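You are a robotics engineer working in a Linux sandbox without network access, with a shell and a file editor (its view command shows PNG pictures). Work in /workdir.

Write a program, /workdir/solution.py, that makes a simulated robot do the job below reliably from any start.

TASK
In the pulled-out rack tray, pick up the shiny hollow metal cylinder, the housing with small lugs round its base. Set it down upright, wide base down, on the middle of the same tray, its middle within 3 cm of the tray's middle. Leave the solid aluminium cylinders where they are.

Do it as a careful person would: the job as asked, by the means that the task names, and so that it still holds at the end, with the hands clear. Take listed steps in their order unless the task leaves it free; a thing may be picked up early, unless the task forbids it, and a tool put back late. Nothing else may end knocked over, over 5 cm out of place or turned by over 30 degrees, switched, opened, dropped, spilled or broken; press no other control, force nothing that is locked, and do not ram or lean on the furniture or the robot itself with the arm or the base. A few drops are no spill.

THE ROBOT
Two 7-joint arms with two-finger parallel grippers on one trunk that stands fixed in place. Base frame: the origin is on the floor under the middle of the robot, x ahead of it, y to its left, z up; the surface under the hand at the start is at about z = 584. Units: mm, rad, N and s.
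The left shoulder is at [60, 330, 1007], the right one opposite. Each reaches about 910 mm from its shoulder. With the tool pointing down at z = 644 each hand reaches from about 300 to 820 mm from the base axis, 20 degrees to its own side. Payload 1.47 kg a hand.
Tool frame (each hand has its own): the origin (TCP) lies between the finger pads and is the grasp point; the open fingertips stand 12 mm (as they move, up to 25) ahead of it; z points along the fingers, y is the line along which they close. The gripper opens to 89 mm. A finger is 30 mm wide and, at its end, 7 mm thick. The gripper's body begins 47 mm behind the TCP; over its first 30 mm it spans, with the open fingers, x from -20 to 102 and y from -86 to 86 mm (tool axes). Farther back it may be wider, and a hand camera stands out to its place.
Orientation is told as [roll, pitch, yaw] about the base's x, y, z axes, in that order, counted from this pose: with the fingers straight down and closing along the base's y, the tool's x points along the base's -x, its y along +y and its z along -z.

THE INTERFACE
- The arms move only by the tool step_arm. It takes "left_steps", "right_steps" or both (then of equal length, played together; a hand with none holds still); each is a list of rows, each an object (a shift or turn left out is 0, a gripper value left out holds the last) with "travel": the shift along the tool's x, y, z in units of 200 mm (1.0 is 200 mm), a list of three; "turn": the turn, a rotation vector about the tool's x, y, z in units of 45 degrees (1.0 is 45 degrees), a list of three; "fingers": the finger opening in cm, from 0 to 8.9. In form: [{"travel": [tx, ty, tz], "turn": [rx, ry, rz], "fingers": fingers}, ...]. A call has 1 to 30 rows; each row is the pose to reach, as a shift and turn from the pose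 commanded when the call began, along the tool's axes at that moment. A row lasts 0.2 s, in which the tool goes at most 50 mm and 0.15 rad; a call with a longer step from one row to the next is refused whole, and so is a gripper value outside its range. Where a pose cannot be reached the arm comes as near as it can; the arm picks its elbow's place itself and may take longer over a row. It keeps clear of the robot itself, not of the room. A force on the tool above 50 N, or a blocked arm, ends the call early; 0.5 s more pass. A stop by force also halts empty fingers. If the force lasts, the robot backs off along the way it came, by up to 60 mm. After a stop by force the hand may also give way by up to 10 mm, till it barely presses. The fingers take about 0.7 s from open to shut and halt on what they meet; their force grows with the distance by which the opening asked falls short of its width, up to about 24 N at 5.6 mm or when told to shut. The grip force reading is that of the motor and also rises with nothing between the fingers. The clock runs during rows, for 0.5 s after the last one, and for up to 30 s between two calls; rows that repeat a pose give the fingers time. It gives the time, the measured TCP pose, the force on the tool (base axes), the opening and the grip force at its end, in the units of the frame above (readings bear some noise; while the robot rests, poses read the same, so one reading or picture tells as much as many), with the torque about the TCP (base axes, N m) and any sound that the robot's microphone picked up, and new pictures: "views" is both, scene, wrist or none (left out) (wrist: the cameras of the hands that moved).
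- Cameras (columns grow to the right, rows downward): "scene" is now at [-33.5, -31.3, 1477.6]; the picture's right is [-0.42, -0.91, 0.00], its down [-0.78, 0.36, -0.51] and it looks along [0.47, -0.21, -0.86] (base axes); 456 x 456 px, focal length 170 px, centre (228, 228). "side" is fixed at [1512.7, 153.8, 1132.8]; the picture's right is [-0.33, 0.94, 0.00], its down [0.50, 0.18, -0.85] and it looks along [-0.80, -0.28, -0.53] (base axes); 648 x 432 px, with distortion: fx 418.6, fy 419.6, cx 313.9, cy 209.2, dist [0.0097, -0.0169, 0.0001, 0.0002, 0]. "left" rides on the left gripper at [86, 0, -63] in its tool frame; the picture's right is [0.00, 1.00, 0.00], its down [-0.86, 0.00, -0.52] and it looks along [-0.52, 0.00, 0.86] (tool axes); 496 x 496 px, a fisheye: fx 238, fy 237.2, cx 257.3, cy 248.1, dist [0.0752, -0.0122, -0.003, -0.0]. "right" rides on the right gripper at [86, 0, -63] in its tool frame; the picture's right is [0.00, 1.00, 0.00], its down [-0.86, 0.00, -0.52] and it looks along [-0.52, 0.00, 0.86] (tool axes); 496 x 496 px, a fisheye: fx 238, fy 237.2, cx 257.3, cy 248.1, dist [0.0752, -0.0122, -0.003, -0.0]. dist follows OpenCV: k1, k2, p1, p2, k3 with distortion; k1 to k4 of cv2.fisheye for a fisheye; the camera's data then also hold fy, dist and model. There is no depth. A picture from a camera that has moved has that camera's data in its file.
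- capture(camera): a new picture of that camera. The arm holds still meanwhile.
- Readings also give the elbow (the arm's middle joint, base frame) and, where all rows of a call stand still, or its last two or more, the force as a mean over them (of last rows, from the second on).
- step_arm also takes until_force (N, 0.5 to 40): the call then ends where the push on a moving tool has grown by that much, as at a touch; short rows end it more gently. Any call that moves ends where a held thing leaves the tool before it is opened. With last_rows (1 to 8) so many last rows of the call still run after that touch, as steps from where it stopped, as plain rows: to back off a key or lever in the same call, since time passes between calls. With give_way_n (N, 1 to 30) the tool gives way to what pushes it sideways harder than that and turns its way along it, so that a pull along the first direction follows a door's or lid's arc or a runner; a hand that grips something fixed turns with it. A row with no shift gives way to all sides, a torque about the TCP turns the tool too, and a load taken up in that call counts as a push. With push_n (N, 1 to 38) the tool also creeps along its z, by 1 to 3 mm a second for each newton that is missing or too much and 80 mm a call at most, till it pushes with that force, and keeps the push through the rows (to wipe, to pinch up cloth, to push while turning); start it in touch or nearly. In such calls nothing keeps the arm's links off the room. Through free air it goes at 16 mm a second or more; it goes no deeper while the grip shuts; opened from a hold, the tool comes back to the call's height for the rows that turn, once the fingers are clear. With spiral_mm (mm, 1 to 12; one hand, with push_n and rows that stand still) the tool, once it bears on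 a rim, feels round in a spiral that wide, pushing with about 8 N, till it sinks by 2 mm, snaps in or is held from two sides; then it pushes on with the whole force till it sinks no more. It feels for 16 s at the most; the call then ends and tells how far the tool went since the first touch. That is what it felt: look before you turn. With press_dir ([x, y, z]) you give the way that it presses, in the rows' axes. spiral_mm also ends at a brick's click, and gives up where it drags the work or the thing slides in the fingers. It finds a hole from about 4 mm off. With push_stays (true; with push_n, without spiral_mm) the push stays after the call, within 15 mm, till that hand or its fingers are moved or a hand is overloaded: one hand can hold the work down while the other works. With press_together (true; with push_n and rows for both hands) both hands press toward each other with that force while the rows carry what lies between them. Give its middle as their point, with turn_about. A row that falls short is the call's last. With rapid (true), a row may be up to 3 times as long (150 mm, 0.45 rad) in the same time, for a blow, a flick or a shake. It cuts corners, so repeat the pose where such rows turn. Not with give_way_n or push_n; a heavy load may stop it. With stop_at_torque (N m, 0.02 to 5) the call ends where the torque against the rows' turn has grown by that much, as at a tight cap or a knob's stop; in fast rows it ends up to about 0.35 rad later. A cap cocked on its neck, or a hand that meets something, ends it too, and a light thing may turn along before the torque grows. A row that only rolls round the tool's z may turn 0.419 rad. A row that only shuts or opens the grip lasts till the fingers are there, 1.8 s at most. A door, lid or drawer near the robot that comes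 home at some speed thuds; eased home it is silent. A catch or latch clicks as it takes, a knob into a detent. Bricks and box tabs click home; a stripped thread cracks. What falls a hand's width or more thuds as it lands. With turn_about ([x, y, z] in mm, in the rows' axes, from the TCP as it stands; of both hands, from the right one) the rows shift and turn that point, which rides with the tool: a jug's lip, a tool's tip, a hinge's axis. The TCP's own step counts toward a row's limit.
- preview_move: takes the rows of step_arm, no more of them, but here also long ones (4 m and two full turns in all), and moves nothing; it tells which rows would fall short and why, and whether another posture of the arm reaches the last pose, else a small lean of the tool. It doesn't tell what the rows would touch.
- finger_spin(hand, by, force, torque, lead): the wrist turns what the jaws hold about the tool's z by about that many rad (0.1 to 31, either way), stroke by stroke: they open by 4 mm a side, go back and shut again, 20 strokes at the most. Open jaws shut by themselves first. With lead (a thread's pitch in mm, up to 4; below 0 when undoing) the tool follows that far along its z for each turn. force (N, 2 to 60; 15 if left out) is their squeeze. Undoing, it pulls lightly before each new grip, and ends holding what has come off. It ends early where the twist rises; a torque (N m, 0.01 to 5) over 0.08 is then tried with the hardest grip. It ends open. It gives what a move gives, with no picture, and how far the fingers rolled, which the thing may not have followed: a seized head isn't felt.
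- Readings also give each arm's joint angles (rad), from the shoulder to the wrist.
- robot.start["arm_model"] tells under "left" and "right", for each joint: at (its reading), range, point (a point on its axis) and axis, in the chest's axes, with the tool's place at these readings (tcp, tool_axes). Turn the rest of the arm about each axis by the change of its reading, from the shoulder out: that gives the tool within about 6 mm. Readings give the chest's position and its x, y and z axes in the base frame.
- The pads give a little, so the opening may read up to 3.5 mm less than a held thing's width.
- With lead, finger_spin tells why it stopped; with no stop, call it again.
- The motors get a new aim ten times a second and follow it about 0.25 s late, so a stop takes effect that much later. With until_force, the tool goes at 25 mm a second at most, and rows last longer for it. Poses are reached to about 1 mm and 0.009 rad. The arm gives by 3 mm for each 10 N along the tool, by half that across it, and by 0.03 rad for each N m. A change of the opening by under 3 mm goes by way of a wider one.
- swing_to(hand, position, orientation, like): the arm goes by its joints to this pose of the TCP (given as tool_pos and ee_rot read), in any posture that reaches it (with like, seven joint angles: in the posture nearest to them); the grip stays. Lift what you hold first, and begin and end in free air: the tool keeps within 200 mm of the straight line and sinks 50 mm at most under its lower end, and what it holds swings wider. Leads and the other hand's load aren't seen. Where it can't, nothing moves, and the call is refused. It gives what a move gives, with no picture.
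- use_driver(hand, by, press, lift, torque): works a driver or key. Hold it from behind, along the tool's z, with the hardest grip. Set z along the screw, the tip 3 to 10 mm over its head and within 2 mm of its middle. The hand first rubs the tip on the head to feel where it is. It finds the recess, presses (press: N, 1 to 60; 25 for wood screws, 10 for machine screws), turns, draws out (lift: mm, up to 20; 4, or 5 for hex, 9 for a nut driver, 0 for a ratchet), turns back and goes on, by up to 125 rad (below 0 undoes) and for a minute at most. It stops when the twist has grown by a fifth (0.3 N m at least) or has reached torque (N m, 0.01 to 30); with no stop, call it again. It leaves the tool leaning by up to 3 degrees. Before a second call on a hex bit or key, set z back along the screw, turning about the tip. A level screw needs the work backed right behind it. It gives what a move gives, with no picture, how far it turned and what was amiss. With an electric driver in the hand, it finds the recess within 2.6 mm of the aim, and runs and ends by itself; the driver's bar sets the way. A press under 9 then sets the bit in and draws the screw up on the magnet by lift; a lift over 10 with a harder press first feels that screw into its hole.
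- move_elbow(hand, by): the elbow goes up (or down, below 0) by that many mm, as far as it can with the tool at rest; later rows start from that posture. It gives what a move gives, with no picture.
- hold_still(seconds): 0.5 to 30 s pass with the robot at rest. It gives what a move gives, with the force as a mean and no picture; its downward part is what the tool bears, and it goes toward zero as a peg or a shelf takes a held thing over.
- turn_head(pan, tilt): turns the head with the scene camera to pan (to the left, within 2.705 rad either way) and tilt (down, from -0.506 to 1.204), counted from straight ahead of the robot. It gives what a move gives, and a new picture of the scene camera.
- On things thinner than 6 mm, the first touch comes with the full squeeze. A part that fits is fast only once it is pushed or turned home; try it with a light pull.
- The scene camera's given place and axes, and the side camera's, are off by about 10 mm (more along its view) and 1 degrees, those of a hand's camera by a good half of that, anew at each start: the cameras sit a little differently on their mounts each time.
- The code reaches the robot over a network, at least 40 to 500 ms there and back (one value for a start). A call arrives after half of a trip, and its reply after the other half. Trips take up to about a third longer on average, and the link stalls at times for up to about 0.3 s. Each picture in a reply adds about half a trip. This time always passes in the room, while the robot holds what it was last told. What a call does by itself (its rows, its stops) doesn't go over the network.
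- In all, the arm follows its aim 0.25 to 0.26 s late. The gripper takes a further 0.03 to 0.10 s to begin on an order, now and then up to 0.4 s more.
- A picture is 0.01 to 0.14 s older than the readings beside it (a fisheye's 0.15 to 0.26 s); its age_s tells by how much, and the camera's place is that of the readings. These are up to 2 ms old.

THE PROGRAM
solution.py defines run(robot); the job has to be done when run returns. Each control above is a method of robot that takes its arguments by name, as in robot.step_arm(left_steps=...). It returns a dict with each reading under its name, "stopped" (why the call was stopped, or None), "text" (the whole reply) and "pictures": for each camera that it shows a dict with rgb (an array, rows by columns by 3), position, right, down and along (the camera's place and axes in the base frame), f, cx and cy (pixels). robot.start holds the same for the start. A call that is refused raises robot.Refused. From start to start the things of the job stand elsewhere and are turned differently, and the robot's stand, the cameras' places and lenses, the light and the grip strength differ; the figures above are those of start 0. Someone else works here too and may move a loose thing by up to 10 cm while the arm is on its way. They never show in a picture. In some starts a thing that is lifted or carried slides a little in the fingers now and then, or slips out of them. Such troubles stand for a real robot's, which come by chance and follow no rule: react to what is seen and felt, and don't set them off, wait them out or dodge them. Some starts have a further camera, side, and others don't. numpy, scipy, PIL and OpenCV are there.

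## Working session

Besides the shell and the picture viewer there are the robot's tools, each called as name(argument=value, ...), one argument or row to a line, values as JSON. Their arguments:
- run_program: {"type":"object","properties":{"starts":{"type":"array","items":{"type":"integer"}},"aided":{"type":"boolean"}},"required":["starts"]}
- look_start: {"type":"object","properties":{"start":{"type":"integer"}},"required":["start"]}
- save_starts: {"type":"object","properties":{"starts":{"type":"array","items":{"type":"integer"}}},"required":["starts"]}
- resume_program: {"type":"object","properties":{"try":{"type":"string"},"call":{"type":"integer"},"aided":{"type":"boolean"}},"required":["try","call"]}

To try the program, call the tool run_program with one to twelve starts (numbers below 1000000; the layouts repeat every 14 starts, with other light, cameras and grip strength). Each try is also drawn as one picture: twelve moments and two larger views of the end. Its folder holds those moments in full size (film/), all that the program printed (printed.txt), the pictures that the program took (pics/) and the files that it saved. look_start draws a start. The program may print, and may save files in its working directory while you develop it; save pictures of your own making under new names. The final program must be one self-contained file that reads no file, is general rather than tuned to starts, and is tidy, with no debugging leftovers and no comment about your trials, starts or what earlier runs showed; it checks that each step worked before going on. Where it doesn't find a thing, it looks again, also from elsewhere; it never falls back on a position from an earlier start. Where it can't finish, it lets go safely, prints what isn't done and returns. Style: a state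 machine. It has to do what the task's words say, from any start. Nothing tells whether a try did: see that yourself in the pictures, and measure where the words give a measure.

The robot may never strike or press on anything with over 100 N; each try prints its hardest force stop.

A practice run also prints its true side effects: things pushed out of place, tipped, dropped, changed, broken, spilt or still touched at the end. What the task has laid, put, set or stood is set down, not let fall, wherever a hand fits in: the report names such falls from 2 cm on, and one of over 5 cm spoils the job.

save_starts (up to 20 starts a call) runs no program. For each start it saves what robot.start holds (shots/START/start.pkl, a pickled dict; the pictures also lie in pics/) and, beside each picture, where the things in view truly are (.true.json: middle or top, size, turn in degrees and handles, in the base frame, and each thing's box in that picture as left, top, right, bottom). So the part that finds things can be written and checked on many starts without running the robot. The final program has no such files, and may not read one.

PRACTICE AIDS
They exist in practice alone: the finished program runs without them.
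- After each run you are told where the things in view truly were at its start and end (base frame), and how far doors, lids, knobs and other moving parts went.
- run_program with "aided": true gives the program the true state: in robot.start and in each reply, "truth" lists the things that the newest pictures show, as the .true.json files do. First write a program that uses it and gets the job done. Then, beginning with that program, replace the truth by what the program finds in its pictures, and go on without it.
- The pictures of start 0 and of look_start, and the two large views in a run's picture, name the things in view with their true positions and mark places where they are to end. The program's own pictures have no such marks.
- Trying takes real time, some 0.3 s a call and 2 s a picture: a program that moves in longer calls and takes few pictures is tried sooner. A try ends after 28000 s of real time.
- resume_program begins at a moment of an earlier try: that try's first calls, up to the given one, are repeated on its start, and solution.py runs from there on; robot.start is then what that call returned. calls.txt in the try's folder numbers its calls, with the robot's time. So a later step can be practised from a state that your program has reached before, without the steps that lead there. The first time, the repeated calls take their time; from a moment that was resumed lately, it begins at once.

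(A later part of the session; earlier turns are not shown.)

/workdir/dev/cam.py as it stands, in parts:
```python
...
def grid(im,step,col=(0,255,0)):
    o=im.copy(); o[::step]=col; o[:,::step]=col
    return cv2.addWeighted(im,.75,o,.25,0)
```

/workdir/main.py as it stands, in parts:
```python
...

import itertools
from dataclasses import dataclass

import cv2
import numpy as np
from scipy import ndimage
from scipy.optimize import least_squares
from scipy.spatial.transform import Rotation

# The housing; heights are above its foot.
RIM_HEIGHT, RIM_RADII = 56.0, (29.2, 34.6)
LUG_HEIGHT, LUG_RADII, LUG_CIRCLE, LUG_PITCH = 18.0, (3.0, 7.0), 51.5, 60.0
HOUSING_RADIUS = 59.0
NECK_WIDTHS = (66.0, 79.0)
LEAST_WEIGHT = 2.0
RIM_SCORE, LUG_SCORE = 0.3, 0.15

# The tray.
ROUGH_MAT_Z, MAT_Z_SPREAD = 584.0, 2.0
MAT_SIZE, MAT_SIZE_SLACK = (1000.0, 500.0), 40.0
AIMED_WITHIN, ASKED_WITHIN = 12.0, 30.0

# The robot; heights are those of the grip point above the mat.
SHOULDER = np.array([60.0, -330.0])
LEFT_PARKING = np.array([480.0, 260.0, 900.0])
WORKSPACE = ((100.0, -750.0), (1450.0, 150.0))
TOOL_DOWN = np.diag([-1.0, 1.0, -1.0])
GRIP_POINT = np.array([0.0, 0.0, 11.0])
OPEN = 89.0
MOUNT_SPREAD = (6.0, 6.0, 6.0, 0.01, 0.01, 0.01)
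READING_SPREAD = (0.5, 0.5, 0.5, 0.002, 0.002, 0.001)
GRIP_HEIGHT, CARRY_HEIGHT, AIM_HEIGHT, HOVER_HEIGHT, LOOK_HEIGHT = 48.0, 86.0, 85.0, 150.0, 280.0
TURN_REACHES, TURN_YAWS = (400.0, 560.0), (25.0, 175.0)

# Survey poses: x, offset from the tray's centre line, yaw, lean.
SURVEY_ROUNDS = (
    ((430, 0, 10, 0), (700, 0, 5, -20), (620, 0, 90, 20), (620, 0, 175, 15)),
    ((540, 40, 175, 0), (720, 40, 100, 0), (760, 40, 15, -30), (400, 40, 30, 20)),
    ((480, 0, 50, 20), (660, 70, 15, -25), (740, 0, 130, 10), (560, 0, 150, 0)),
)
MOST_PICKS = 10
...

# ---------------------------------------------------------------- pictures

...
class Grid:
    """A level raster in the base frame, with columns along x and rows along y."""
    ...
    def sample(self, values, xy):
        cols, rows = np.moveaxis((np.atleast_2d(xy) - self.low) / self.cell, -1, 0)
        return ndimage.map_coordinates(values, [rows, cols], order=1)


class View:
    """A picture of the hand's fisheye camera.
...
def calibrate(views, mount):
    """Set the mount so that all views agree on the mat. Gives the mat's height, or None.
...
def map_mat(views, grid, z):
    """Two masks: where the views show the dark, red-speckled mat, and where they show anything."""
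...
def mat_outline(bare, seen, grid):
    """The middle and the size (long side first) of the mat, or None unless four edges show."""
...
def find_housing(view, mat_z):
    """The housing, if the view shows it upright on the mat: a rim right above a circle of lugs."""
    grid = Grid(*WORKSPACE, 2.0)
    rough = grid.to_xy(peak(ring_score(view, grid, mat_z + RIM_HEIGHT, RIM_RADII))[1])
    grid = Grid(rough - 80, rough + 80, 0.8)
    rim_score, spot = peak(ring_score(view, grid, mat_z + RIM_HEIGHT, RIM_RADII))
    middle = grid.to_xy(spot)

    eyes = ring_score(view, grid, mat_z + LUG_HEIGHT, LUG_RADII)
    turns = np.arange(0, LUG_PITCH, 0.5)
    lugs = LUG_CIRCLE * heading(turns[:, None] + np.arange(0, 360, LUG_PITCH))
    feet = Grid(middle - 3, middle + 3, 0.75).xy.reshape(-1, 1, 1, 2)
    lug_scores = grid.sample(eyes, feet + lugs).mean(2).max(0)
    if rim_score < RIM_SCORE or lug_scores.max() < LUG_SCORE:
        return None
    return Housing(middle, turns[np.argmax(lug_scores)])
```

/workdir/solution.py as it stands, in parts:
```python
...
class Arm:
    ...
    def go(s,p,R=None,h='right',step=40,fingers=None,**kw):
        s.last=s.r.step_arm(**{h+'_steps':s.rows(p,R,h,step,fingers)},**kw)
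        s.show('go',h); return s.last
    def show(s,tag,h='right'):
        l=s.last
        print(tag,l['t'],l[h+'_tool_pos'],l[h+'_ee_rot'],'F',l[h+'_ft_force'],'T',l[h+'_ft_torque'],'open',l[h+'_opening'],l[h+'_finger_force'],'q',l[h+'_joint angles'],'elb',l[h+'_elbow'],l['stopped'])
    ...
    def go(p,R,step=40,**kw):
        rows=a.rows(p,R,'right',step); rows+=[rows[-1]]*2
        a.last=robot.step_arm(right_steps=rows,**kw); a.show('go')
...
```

View /workdir/viz/a.png

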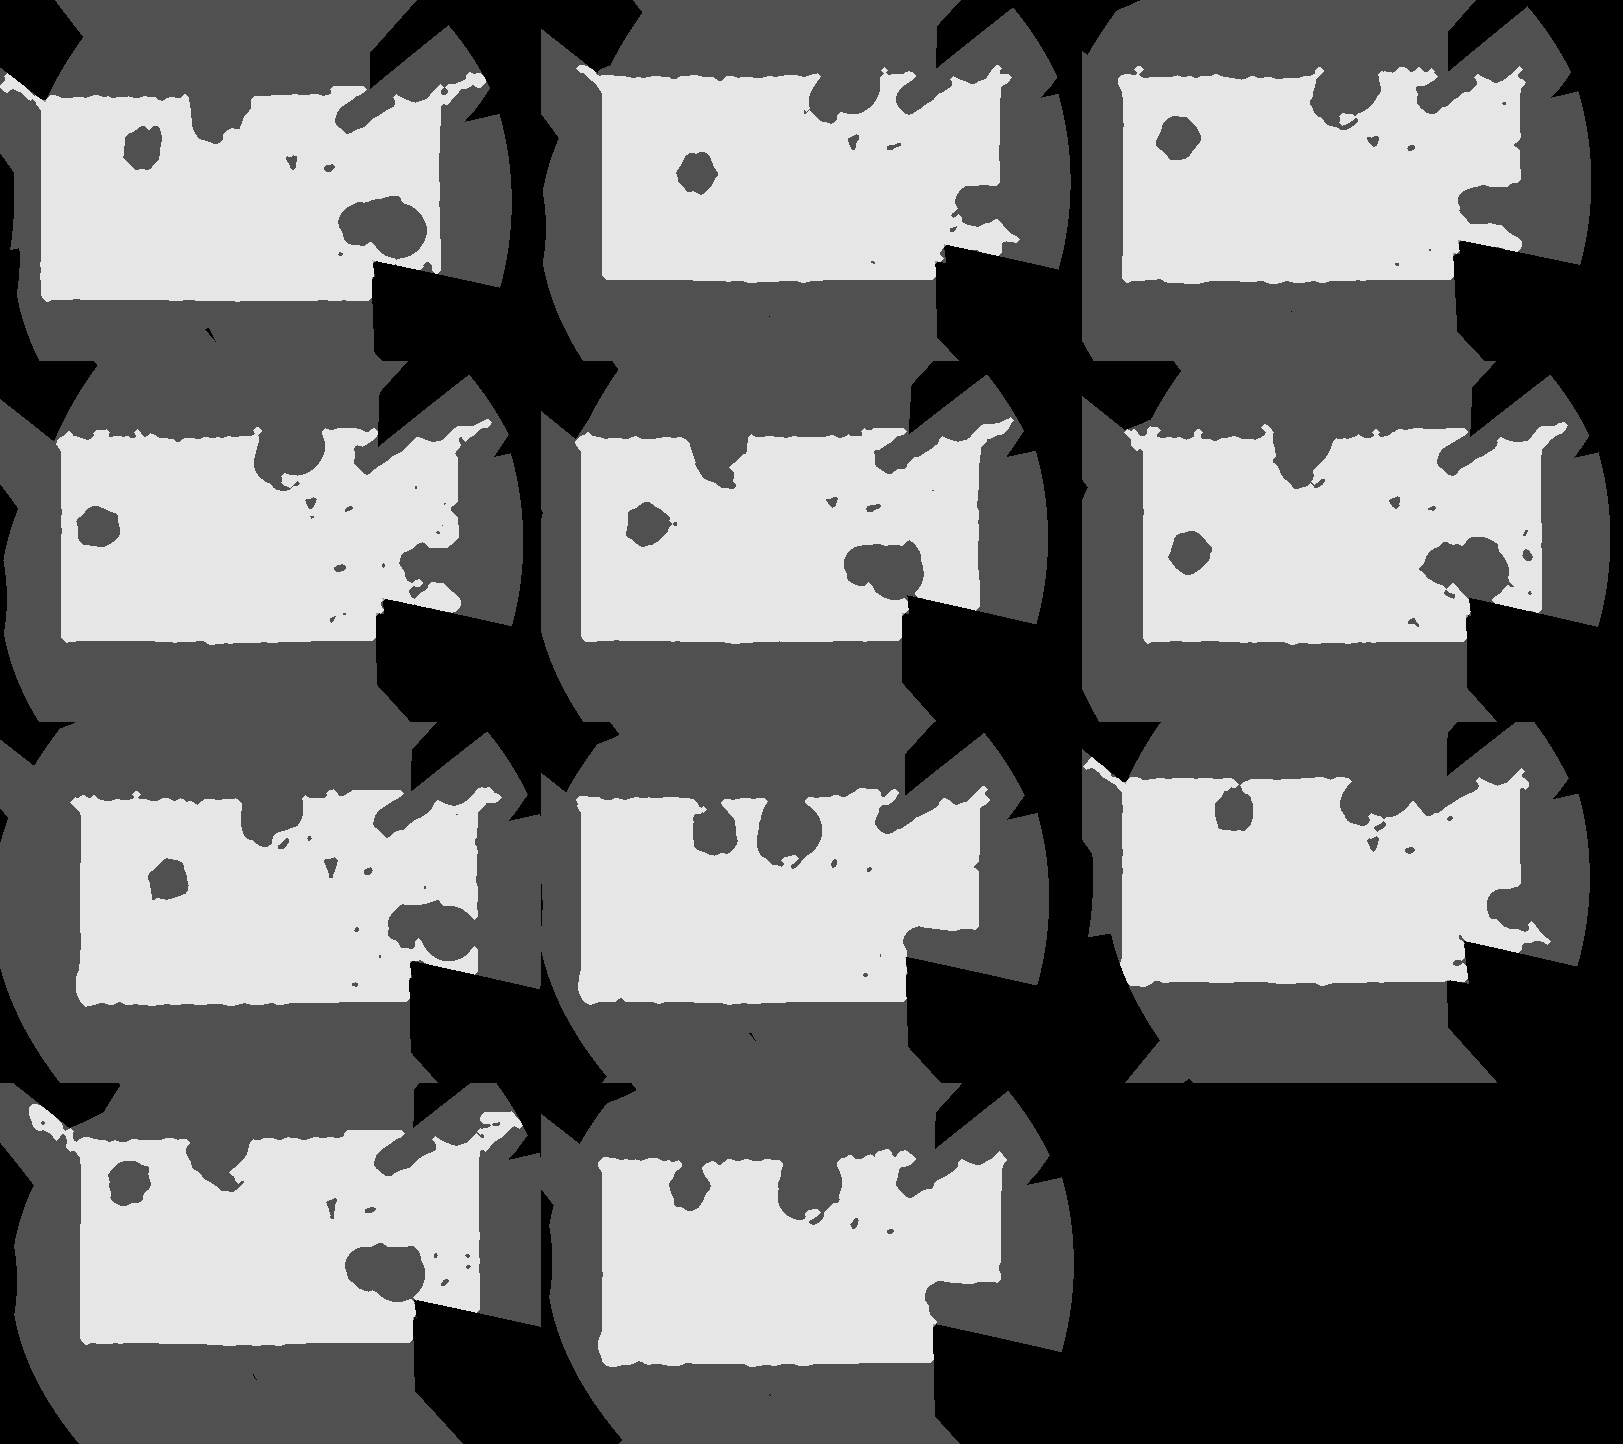

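```bash
cd /workdir; python3 - <<'E'
s=open('main.py').read()
a=s.index('import itertools'); b=s.index('# ---------------------------------------------------------------- pictures')
head='''import itertools
from dataclasses import dataclass
from enum import Enum, auto

import cv2
import numpy as np
from scipy import ndimage
from scipy.optimize import least_squares
from scipy.spatial.transform import Rotation

# The housing; heights are above its foot.
RIM_HEIGHT, RIM_RADII = 56.0, (29.2, 34.6)
LUG_HEIGHT, LUG_RADII, LUG_CIRCLE, LUG_PITCH = 18.0, (3.0, 7.0), 51.5, 60.0
HOUSING_RADIUS = 59.0
NECK_WIDTHS = (66.0, 79.0)
LEAST_WEIGHT = 2.0
LEAST_RIM_SCORE, LEAST_LUG_SCORE = 0.32, 0.17

# The tray.
ROUGH_MAT_Z, MAT_Z_SPREAD = 584.0, 2.0
MAT_SIZE, MAT_SIZE_SLACK = (1000.0, 505.0), 30.0
AIMED_WITHIN, ASKED_WITHIN = 10.0, 30.0

# The robot.
SHOULDER = np.array([60.0, -330.0])
LEFT_PARKING = (480.0, 260.0, 890.0)
WORKSPACE = ((100.0, -750.0), (1450.0, 150.0))
TOOL_DOWN = np.diag([-1.0, 1.0, -1.0])
GRIP_POINT = np.array([0.0, 0.0, 11.0])
OPEN = 89.0
MOUNT_SPREAD = (6.0, 6.0, 6.0, 0.01, 0.01, 0.01)
READING_SPREAD = (0.5, 0.5, 0.5, 0.002, 0.002, 0.001)

# Heights of the grip point above the mat.
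GRIP_HEIGHT, CARRY_HEIGHT, AIM_HEIGHT, HOVER_HEIGHT, CLEAR_HEIGHT = 48.0, 86.0, 90.0, 150.0, 240.0

# Poses to look from, round by round: x, offset from the tray's centre line, height, yaw, lean.
LOOKOUTS = (
    ((430, 0, 280, 10, 0), (700, 0, 280, 10, -20), (680, 0, 200, 175, 15), (500, 0, 220, 80, 15)),
    ((400, 40, 260, 30, 20), (760, 40, 300, 15, -25), (720, 40, 260, 100, 0), (560, 40, 260, 175, 0)),
    ((760, 0, 260, 150, 25), (660, 80, 320, 15, -25), (380, -40, 200, 60, 15), (480, 100, 200, 30, 15)),
)
MOST_SETBACKS, MOST_AIMS = 14, 6


class Setback(Exception):
    """A step did not work, and the job has to be taken up again from a safe pose."""


class Impossible(Exception):
    """The job cannot be finished."""


'''
s=s[:a]+head+s[b:]
s=s.replace("rim_score < RIM_SCORE or lug_scores.max() < LUG_SCORE","rim_score < LEAST_RIM_SCORE or lug_scores.max() < LEAST_LUG_SCORE")
s+='''

# ---------------------------------------------------------------- plans

def free_room(bare, grid, housing_places):
    """Each cell's distance from the nearest wall or thing, not counting the housing."""
    taken = ~bare
    for place in housing_places:
        taken &= np.linalg.norm(grid.xy - place, axis=-1) > HOUSING_RADIUS + 30
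    taken = ndimage.binary_opening(taken, np.ones((11, 11)))
    return ndimage.distance_transform_edt(~taken) * grid.cell


def free_spot(room, grid, middle):
    """The spot nearest to the middle where the housing fits, or None."""
    off = np.linalg.norm(grid.xy - middle, axis=-1)
    fits = (off < ASKED_WITHIN - AIMED_WITHIN) & (room > HOUSING_RADIUS + 5)
    return grid.xy[fits][np.argmin(off[fits])] if fits.any() else None


def way_round(room, grid, start, goal):
    """The corner of a short, two-legged way that keeps the housing off walls and cylinders."""
    corners = np.vstack([(start + goal) / 2, grid.xy[::8, ::8][room[::8, ::8] > HOUSING_RADIUS]])
    cost = np.r_[0.0, np.full(len(corners) - 1, 5.0)]
    for end in (start, goal):
        lack = np.maximum(HOUSING_RADIUS + 45 - grid.sample(room, np.linspace(corners, end, 40)), 0)
        cost += np.linalg.norm(corners - end, axis=1) * np.mean(1 + (lack / 5) ** 2, axis=0)
    return corners[np.argmin(cost)]


def easy_yaw(xy):
    """The yaw at which the leaning hand points inward when near the shoulder, outward when far.

    That keeps the wrist from straightening close in, and adds reach far out.
    """
    x, y = xy - SHOULDER
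    return np.degrees(np.arctan2(y, x)) + np.interp(np.hypot(x, y), (440, 610), (25, 175))


def lean_to_reach(xy):
    return np.interp(np.linalg.norm(xy - SHOULDER), (730, 790), (15, 32))


def grip_yaw(housing, near):
    """The yaw closest to the given one that lays a finger on one of the neck's flats."""
    across_lugs = housing.lug_turn + 90
    return across_lugs + LUG_PITCH * round((near - across_lugs) / LUG_PITCH)


# ---------------------------------------------------------------- the hand

class Hand:
    """One gripper. A pose is [x, y, z, yaw, lean] of the grip point, near the fingertips.

    The lean is a turn about the closing line that raises the camera, so the pads stay upright.
    """

    def __init__(self, robot, side):
        self.robot, self.side, self.reply = robot, side, robot.start

    def reading(self, name):
        return np.asarray(self.reply[f"{self.side}_{name}"], float)

    @property
    def axes(self):
        return Rotation.from_euler("xyz", self.reading("ee_rot")).as_matrix() @ TOOL_DOWN

    @property
    def pose(self):
        _, lean, yaw = np.degrees(self.reading("ee_rot"))
        return np.r_[self.reading("tool_pos") + self.axes @ GRIP_POINT, (yaw + 70) % 360 - 70, lean]

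    @property
    def load(self):
        """The downward force on the tool, in N."""
        return -self.reading("ft_force")[2]

    @property
    def is_open(self):
        return self.reading("opening") > OPEN - 3

    @property
    def holds_neck(self):
        narrow, wide = NECK_WIDTHS
        return narrow < self.reading("opening") < wide and self.reading("finger_force") > 3

    def play(self, rows, **options):
        self.reply = self.robot.step_arm(**{f"{self.side}_steps": rows}, **options)
        return not self.reply["stopped"]

    def row_to(self, pose):
        axes = Rotation.from_euler("ZY", pose[3:], degrees=True).as_matrix() @ TOOL_DOWN
        shift = self.axes.T @ (pose[:3] - axes @ GRIP_POINT - self.reading("tool_pos"))
        turn = Rotation.from_matrix(self.axes.T @ axes).as_rotvec(degrees=True)
        return {"travel": (shift / 200).tolist(), "turn": (turn / 45).tolist()}

    def follow(self, poses, speed=150.0, **options):
        """Go through the poses at that many mm a second. False if something stopped the hand."""
        poses = np.vstack([self.pose, poses])
        legs = np.diff(poses, axis=0)
        needed = np.maximum(np.linalg.norm(legs[:, :3], axis=1) / (0.2 * speed),
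                            np.linalg.norm(legs[:, 3:], axis=1) / 7)
        marks = np.r_[0, np.cumsum(needed + 1e-6)]
        ticks = np.linspace(0, marks[-1], int(np.ceil(marks[-1])) + 1)[1:]
        path = np.column_stack([np.interp(ticks, marks, column) for column in poses.T])
        for part in np.array_split(path, np.ceil(len(path) / 24)):
            rows = [self.row_to(pose) for pose in part]
            if not self.play(rows + rows[-1:] * 3, **options):
                return False
            if np.abs(self.pose - part[-1]).max() > 10:
                raise Setback(f"the {self.side} hand fell short of its aim")
        return True

    def move(self, pose, speed=150.0, **options):
        if not self.follow([pose], speed, **options):
            raise Setback(self.reply["stopped"])

    def pose_at_height(self, z):
        pose = self.pose
        pose[2] = z
        return pose

    def set_opening(self, width):
        self.play([{"fingers": width / 10}] * 3)

    def press_down(self, force):
        self.play([{"travel": [0, 0, 0]}] * 6, push_n=force, press_dir=(-self.axes[2]).tolist())


# ---------------------------------------------------------------- the job

class State(Enum):
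    PARK = auto()
    SURVEY = auto()
    SEARCH = auto()
    AIM = auto()
    GRIP = auto()
    LIFT = auto()
    CARRY = auto()
    SET_DOWN = auto()
    CHECK = auto()
    RECOVER = auto()
    GIVE_UP = auto()
    END = auto()


class Job:
    """The state machine: each state is the method of its name, and gives the next state."""

    def __init__(self, robot):
        self.robot = robot
        self.hand = Hand(robot, "right")
        self.grid = Grid(*WORKSPACE, 2.5)
        self.mount = np.zeros(6)
        self.mat_z = ROUGH_MAT_Z
        self.middle = self.goal = self.room = self.housing = None
        self.setbacks, self.trouble = 0, None

    def run(self):
        state = State.PARK
        while state is not State.END:
            try:
                state = getattr(self, state.name.lower())()
            except (Setback, self.robot.Refused) as trouble:
                print(f"{state.name}: {trouble}")
                self.setbacks, self.trouble = self.setbacks + 1, trouble
                state = State.RECOVER if self.setbacks <= MOST_SETBACKS else State.GIVE_UP
            except Impossible as trouble:
                self.trouble, state = trouble, State.GIVE_UP

    def park(self):
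        """Take the left hand out of the way."""
        left = Hand(self.robot, "left")
        left.reply = self.hand.reply = self.robot.hold_still(seconds=0.5)
        left.move([*LEFT_PARKING, 0, 0])
        return State.SURVEY

    def survey(self):
        """Calibrate the camera, and find the tray's middle and what stands on the tray."""
        views = [self.look()]
        for lookouts in LOOKOUTS:
            for lookout in lookouts:
                views.append(self.look_from(lookout, self.centre_line(views)))
            mat_z = calibrate(views[-9:], self.mount)
            if mat_z is None:
                continue
            self.mat_z = mat_z
            bare, seen = map_mat(views, self.grid, mat_z)
            outline = mat_outline(bare, seen, self.grid)
            if outline and np.abs(outline[1] - MAT_SIZE).max() < MAT_SIZE_SLACK:
                break
        else:
            raise Impossible("the tray's four edges were not found")
        sightings = list(filter(None, (find_housing(view, mat_z) for view in views)))
        self.middle = outline[0]
        self.room = free_room(bare, self.grid, [housing.middle for housing in sightings])
        self.goal = free_spot(self.room, self.grid, self.middle)
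        if self.goal is None:
            raise Setback("something else stands on the tray's middle")
        self.housing = sightings[-1] if sightings else None
        return State.AIM if self.housing else State.SEARCH

    def search(self):
        """Look for the housing from here, and then from all the lookouts."""
        if self.spot_housing(self.look()):
            return State.AIM
        for lookout in itertools.chain(*LOOKOUTS):
            if self.spot_housing(self.look_from(lookout, self.middle[1])):
                return State.AIM
        raise Impossible("no upright housing was found in the tray")

    def aim(self):
        """Bring the open fingers just above the neck, following the housing if it has moved."""
        yaw, lean = easy_yaw(self.housing.middle), lean_to_reach(self.goal)
        for _ in range(MOST_AIMS):
            pose = self.hand.pose
            off = np.linalg.norm(pose[:2] - self.housing.middle)
            if abs(yaw - easy_yaw(self.housing.middle)) > LUG_PITCH / 2 + 5:
                yaw = easy_yaw(self.housing.middle)
            yaw = grip_yaw(self.housing, yaw)
            low = pose[2] < self.mat_z + AIM_HEIGHT + 10
            if low and off < 4 and abs(yaw - pose[3]) < 5:
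                return State.GRIP
            hover = self.hover_pose(self.housing.middle, yaw, lean)
            if (low and off < 20) or np.abs(hover - pose).max() < 20:
                self.hand.move([*self.housing.middle, self.mat_z + AIM_HEIGHT, yaw, lean], 80)
            else:
                self.rise()
                self.hand.move(hover)
            if not self.spot_housing(self.look()):
                raise Setback("the housing is no longer where it was seen")
        raise Setback("the hand did not settle above the housing")

    def grip(self):
        """Lower the fingers round the neck and shut them."""
        yaw = grip_yaw(self.housing, self.hand.pose[3])
        above, round_neck = ([*self.housing.middle, self.mat_z + height, yaw, lean_to_reach(self.goal)]
                             for height in (RIM_HEIGHT + 15, GRIP_HEIGHT))
        if not self.hand.follow([above, round_neck], 20, until_force=8):
            raise Setback("a finger met something on the way down")
        self.hand.set_opening(0)
        if not self.hand.holds_neck:
            raise Setback("the fingers did not shut on the neck")
        return State.LIFT

    def lift(self):
        """Lift the housing a little, so that it has not far to fall should it slip."""
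        self.hand.move(self.hand.pose_at_height(self.mat_z + CARRY_HEIGHT), 40)
        if not self.hand.holds_neck or self.hand.load < LEAST_WEIGHT:
            raise Setback("the housing did not come up with the hand")
        return State.CARRY

    def carry(self):
        """Take the housing round the cylinders to the middle, stopping at any touch."""
        start = self.hand.pose
        corner = way_round(self.room, self.grid, start[:2], self.goal)
        way = np.vstack([np.linspace(start[:2], corner, 11), np.linspace(corner, self.goal, 11)[1:]])
        yaws = np.array([easy_yaw(xy) for xy in way])
        yaws += np.linspace(start[3] - yaws[0], 0, len(way))
        poses = [[*xy, self.mat_z + CARRY_HEIGHT, yaw, start[4]] for xy, yaw in zip(way, yaws)]
        arrived = self.hand.follow(poses[1:], 100, until_force=8)
        if not self.hand.holds_neck:
            raise Setback("the housing slipped out of the fingers")
        if not arrived:
            self.goal = None
            here = self.hand.pose
            back = way[max(np.argmin(np.linalg.norm(way - here[:2], axis=1)) - 2, 0)]
            self.hand.move([*back, *here[2:]], 40)
            raise Setback("something was in the housing's way")
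        return State.SET_DOWN

    def set_down(self):
        """Lower the housing until the mat bears it, then let go."""
        self.lower_onto_mat()
        if not self.hand.holds_neck:
            raise Setback("the housing slipped out before it stood")
        self.let_go()
        return State.CHECK

    def check(self):
        """Take the hand well clear, and see that the housing stands upright on the middle."""
        self.hand.move(self.hand.pose_at_height(self.mat_z + CLEAR_HEIGHT))
        if not self.spot_housing(self.look()):
            raise Setback("the housing is not seen standing upright")
        off = np.linalg.norm(self.housing.middle - self.middle)
        if np.linalg.norm(self.housing.middle - self.goal) > AIMED_WITHIN:
            raise Setback(f"the housing stands {off:.0f} mm from the tray's middle")
        print(f"Done: the housing stands upright, {off:.0f} mm from the tray's middle.")
        return State.END

    def recover(self):
        """Put down what is still held, and take up the job again."""
        self.make_safe()
        return State.PARK if self.goal is None else State.SEARCH

    def give_up(self):
        try:
            self.make_safe()
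        except (Setback, self.robot.Refused) as trouble:
            print(f"The hand could not be taken clear: {trouble}")
        print(f"Not done: the housing is not set on the tray's middle, because {self.trouble}.")
        return State.END

    # Helpers that the states share.

    def look(self):
        return View(self.robot.capture(camera="right")["pictures"]["right"], self.mount)

    def look_from(self, lookout, centre_line):
        x, aside, height, yaw, lean = lookout
        self.hand.move([x, centre_line + aside, self.mat_z + height, yaw, lean])
        return self.look()

    def centre_line(self, views):
        """The y midway between the sides of as much of the mat as the views show."""
        across = self.grid.xy[map_mat(views, self.grid, self.mat_z)[0]][:, 1]
        return np.percentile(across, (3, 97)).mean() if len(across) > 5000 else SHOULDER[1] / 2

    def spot_housing(self, view):
        self.housing = find_housing(view, self.mat_z)
        return self.housing is not None

    def hover_pose(self, xy, yaw, lean):
        """A pose above that spot, drawn toward the tray's centre line to stay off the rack."""
        y = xy[1] if self.middle is None else np.clip(xy[1], self.middle[1] - 90, self.middle[1] + 90)
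        return np.array([xy[0], y, self.mat_z + HOVER_HEIGHT, yaw, lean])

    def rise(self):
        """Go straight up past the rim, then on to where the hand clears all on the tray."""
        pose = self.hand.pose
        if pose[2] < self.mat_z + HOVER_HEIGHT - 10:
            past_rim = self.hand.pose_at_height(max(pose[2], self.mat_z + AIM_HEIGHT) + 10)
            if not self.hand.follow([past_rim, self.hover_pose(pose[:2], *pose[3:])], 80):
                raise Setback("the hand was stopped on its way up")

    def lower_onto_mat(self):
        """Go down to a touch, then press lightly, which also rights a housing that hangs askew."""
        self.hand.follow([self.hand.pose_at_height(self.mat_z + GRIP_HEIGHT - 3)], 12, until_force=5)
        for _ in range(4):
            if not self.hand.holds_neck:
                return
            self.hand.press_down(6)
            if self.hand.load < 0:
                return
        raise Setback("the mat did not take the housing's weight")

    def let_go(self):
        for _ in range(2):
            if not self.hand.is_open:
                self.hand.set_opening(OPEN)
        if self.hand.holds_neck:
            raise Setback("the fingers did not open")
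        self.rise()

    def make_safe(self):
        self.hand.reply = self.robot.hold_still(seconds=0.5)
        if self.hand.holds_neck:
            self.lower_onto_mat()
        elif self.hand.reading("opening") < 2:
            self.rise()
        self.let_go()


def run(robot):
    Job(robot).run()
'''
open('main.py','w').write(s)
E
cat > dev/trace.py <<'E'


# ---- practice-only tracing
import pickle as _pk
_LOG=[]; _T=[]
def _say(*a): _T.append(' '.join(str(x) for x in a))
np.set_printoptions(precision=1,suppress=True,linewidth=200)
_play=Hand.play
def _p(self,rows,**o):
    r=_play(self,rows,**o); l=self.reply; h=self.side
    _say('  ',l['t'],len(rows),','.join(o),self.pose,'F',l[h+'_ft_force'],'open',l[h+'_opening'],l[h+'_finger_force'],'q',np.round(l[h+'_joint angles'],2).tolist(),'elb',np.round(l[h+'_elbow']).astype(int).tolist(),(l['stopped'] or '')[:70])
    return r
Hand.play=_p
_look=Job.look
def _l(self):
    v=_look(self); _LOG.append(dict(pic=v.lens,pose=self.hand.pose)); return v
Job.look=_l
for _s in State:
    if _s is State.END: continue
    def _w(f,n):
        def g(self):
            _say(n,'housing',self.housing,'middle',self.middle,'z',round(self.mat_z,1)); return f(self)
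        return g
    setattr(Job,_s.name.lower(),_w(getattr(Job,_s.name.lower()),_s.name))
def _body(j): j.run()
def run(robot):
    j=Job(robot)
    try: _body(j)
    finally:
        open('trace.txt','w').write('\n'.join(_T)+'\n')
        _pk.dump(dict(views=_LOG,mount=j.mount,z=j.mat_z,middle=j.middle),open('log.pkl','wb'))
E
cat > dev/mk.sh <<'E'
#!/bin/bash
cd /workdir
sed 's/^    if rim_score < LEAST_RIM_SCORE/    _say("   score",round(rim_score,2),round(float(lug_scores.max()),2),middle,turns[np.argmax(lug_scores)],"camz",round(view.given_place[2]))\n&/' main.py > solution.py
cat dev/trace.py "$@" >> solution.py
python3 -c "import solution"
E
chmod +x dev/mk.sh; dev/mk.sh
```

```text
(no output)
```

run_program(
  starts=[5,7,8,10],
)

```text
start 5: the program ran to its end; ended at 139 s after 73 calls; force stops 0; side effects: none; picture: runs/005_start5/film.png
truly, at the start (base frame, mm): machined housing middle [333.0, -270.0, 612.0], turned 99.0 degrees; upper middle rack tray top [750.0, -298.0, 584.0], turned 180.0 degrees; 89 x 160 mm aluminium billet middle [554.0, -640.0, 841.0], turned -160.0 degrees; plywood offcut middle [459.0, -668.0, 977.0], turned 180.0 degrees; 120 x 57 mm aluminium disc middle [750.0, -148.0, 612.0], turned -175.0 degrees
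truly, at the end (base frame, mm): machined housing middle [748.0, -295.0, 612.0], turned -91.0 degrees; upper middle rack tray top [750.0, -298.0, 584.0], turned 180.0 degrees; upper middle rack drawer middle [750.0, -306.0, 576.0], slid to 527.0 (shut 0.0, open 527.0); 120 x 57 mm aluminium disc middle [750.0, -148.0, 612.0], turned -175.0 degrees; 89 x 160 mm aluminium billet middle [554.0, -640.0, 841.0], turned -160.0 degrees; 90 x 90 mm aluminium billet middle [1031.0, -101.0, 629.0], turned -140.0 degrees; upper middle drawer runner middle [750.0, -604.0, 563.0], slid to 263.5 (shut 0.0, open 266.0); plywood offcut middle [459.0, -668.0, 977.0], turned 180.0 degrees; 114 x 57 mm aluminium disc middle [1110.0, -407.0, 612.0], turned -70.0 degrees
truly, parts that move: upper middle rack drawer slides from 0 (shut) to 527 (open) mm: 527 at the start, 527 to 527 on the way, 527 at the end; upper middle drawer runner slides from 0 (shut) to 266 (open) mm: 263.5 at the start, 263.5 to 263.5 on the way, 263.5 at the end
CARRY: the housing slipped out of the fingers
LIFT: stopped in row 5 (right hand): the held thing left the tool; the commanded pose is now the measured one
CARRY: the housing slipped out of the fingers
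LIFT: stopped in row 8 (right hand): the held thing left the tool; the commanded pose is now the measured one
LIFT: stopped in row 5 (right hand): the held thing left the tool; the commanded pose is now the measured one
Done: the housing stands upright, 1 mm from the tray's middle.

start 7: the program ran to its end; ended at 67 s after 27 calls; force stops 0; side effects: none; picture: runs/005_start7/film.png
truly, at the start (base frame, mm): machined housing middle [371.0, -329.0, 612.0], turned 10.0 degrees; upper middle rack tray top [750.0, -298.0, 584.0], turned 180.0 degrees; 120 x 57 mm aluminium disc middle [650.0, -104.0, 612.0], turned -175.0 degrees; 89 x 160 mm aluminium billet middle [554.0, -640.0, 841.0], turned -160.0 degrees; plywood offcut middle [459.0, -668.0, 977.0], turned 180.0 degrees; upper middle rack drawer middle [750.0, -306.0, 576.0], slid to 527.0 (shut 0.0, open 527.0)
truly, at the end (base frame, mm): machined housing middle [751.0, -293.0, 612.0], turned 147.0 degrees; upper middle rack tray top [750.0, -298.0, 584.0], turned 180.0 degrees; upper middle rack drawer middle [750.0, -306.0, 576.0], slid to 526.9 (shut 0.0, open 527.0); 120 x 57 mm aluminium disc middle [650.0, -104.0, 612.0], turned -175.0 degrees; 114 x 57 mm aluminium disc middle [1010.0, -363.0, 612.0], turned -70.0 degrees; 89 x 160 mm aluminium billet middle [554.0, -640.0, 841.0], turned -160.0 degrees; 90 x 90 mm aluminium billet middle [1031.0, -101.0, 629.0], turned -140.0 degrees; upper middle drawer runner middle [750.0, -604.0, 563.0], slid to 263.5 (shut 0.0, open 266.0)
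truly, parts that move: upper middle rack drawer slides from 0 (shut) to 527 (open) mm: 527 at the start, 526.9 to 527 on the way, 526.9 at the end; upper middle drawer runner slides from 0 (shut) to 266 (open) mm: 263.5 at the start, 263.5 to 263.5 on the way, 263.5 at the end
Done: the housing stands upright, 3 mm from the tray's middle.

start 8: the program ran to its end; ended at 70 s after 32 calls; force stops 0; side effects: none; picture: runs/005_start8/film.png
truly, at the start (base frame, mm): machined housing middle [523.0, -250.0, 612.0], turned -136.0 degrees; upper middle rack tray top [800.0, -298.0, 584.0], turned 180.0 degrees; 120 x 57 mm aluminium disc middle [765.0, -104.0, 612.0], turned -175.0 degrees; plywood offcut middle [509.0, -668.0, 977.0], turned 180.0 degrees; 89 x 160 mm aluminium billet middle [604.0, -640.0, 841.0], turned -160.0 degrees
truly, at the end (base frame, mm): machined housing middle [793.0, -298.0, 612.0], turned 28.0 degrees; upper middle rack tray top [800.0, -298.0, 584.0], turned 180.0 degrees; upper middle rack drawer middle [800.0, -306.0, 576.0], slid to 527.0 (shut 0.0, open 527.0); 120 x 57 mm aluminium disc middle [765.0, -104.0, 612.0], turned -175.0 degrees; 89 x 160 mm aluminium billet middle [604.0, -640.0, 841.0], turned -160.0 degrees; 90 x 90 mm aluminium billet middle [1081.0, -101.0, 629.0], turned -140.0 degrees; 114 x 57 mm aluminium disc middle [1125.0, -363.0, 612.0], turned -70.0 degrees; upper middle drawer runner middle [800.0, -604.0, 563.0], slid to 263.5 (shut 0.0, open 266.0); plywood offcut middle [509.0, -668.0, 977.0], turned 180.0 degrees
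truly, parts that move: upper middle rack drawer slides from 0 (shut) to 527 (open) mm: 527 at the start, 527 to 527 on the way, 527 at the end; upper middle drawer runner slides from 0 (shut) to 266 (open) mm: 263.5 at the start, 263.5 to 263.5 on the way, 263.5 at the end
Done: the housing stands upright, 3 mm from the tray's middle.

start 10: the program ran to its end; ended at 110 s after 58 calls; force stops 0; side effects: none; picture: runs/005_start10/film.png
truly, at the start (base frame, mm): machined housing middle [482.0, -81.0, 612.0], turned -23.0 degrees; upper middle rack tray top [700.0, -248.0, 584.0], turned -180.0 degrees; 89 x 160 mm aluminium billet middle [504.0, -590.0, 841.0], turned -160.0 degrees; plywood offcut middle [409.0, -618.0, 977.0], turned -180.0 degrees; 120 x 57 mm aluminium disc middle [806.0, -54.0, 612.0], turned -175.0 degrees; upper middle rack drawer middle [700.0, -256.0, 576.0], slid to 527.0 (shut 0.0, open 527.0); upper middle drawer runner middle [700.0, -554.0, 563.0], slid to 263.5 (shut 0.0, open 266.0)
truly, at the end (base frame, mm): machined housing middle [699.0, -245.0, 612.0], turned 34.0 degrees; upper middle rack tray top [700.0, -248.0, 584.0], turned -180.0 degrees; upper middle rack drawer middle [700.0, -256.0, 576.0], slid to 527.0 (shut 0.0, open 527.0); 120 x 57 mm aluminium disc middle [806.0, -54.0, 612.0], turned -175.0 degrees; 89 x 160 mm aluminium billet middle [504.0, -590.0, 841.0], turned -160.0 degrees; 90 x 90 mm aluminium billet middle [981.0, -51.0, 629.0], turned -140.0 degrees; upper middle drawer runner middle [700.0, -554.0, 563.0], slid to 263.5 (shut 0.0, open 266.0); plywood offcut middle [409.0, -618.0, 977.0], turned -180.0 degrees
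truly, parts that move: upper middle rack drawer slides from 0 (shut) to 527 (open) mm: 527 at the start, 526.9 to 527 on the way, 527 at the end; upper middle drawer runner slides from 0 (shut) to 266 (open) mm: 263.5 at the start, 263.5 to 263.5 on the way, 263.5 at the end
CARRY: the housing slipped out of the fingers
CARRY: the housing slipped out of the fingers
CARRY: the housing slipped out of the fingers
Done: the housing stands upright, 1 mm from the tray's middle.
```

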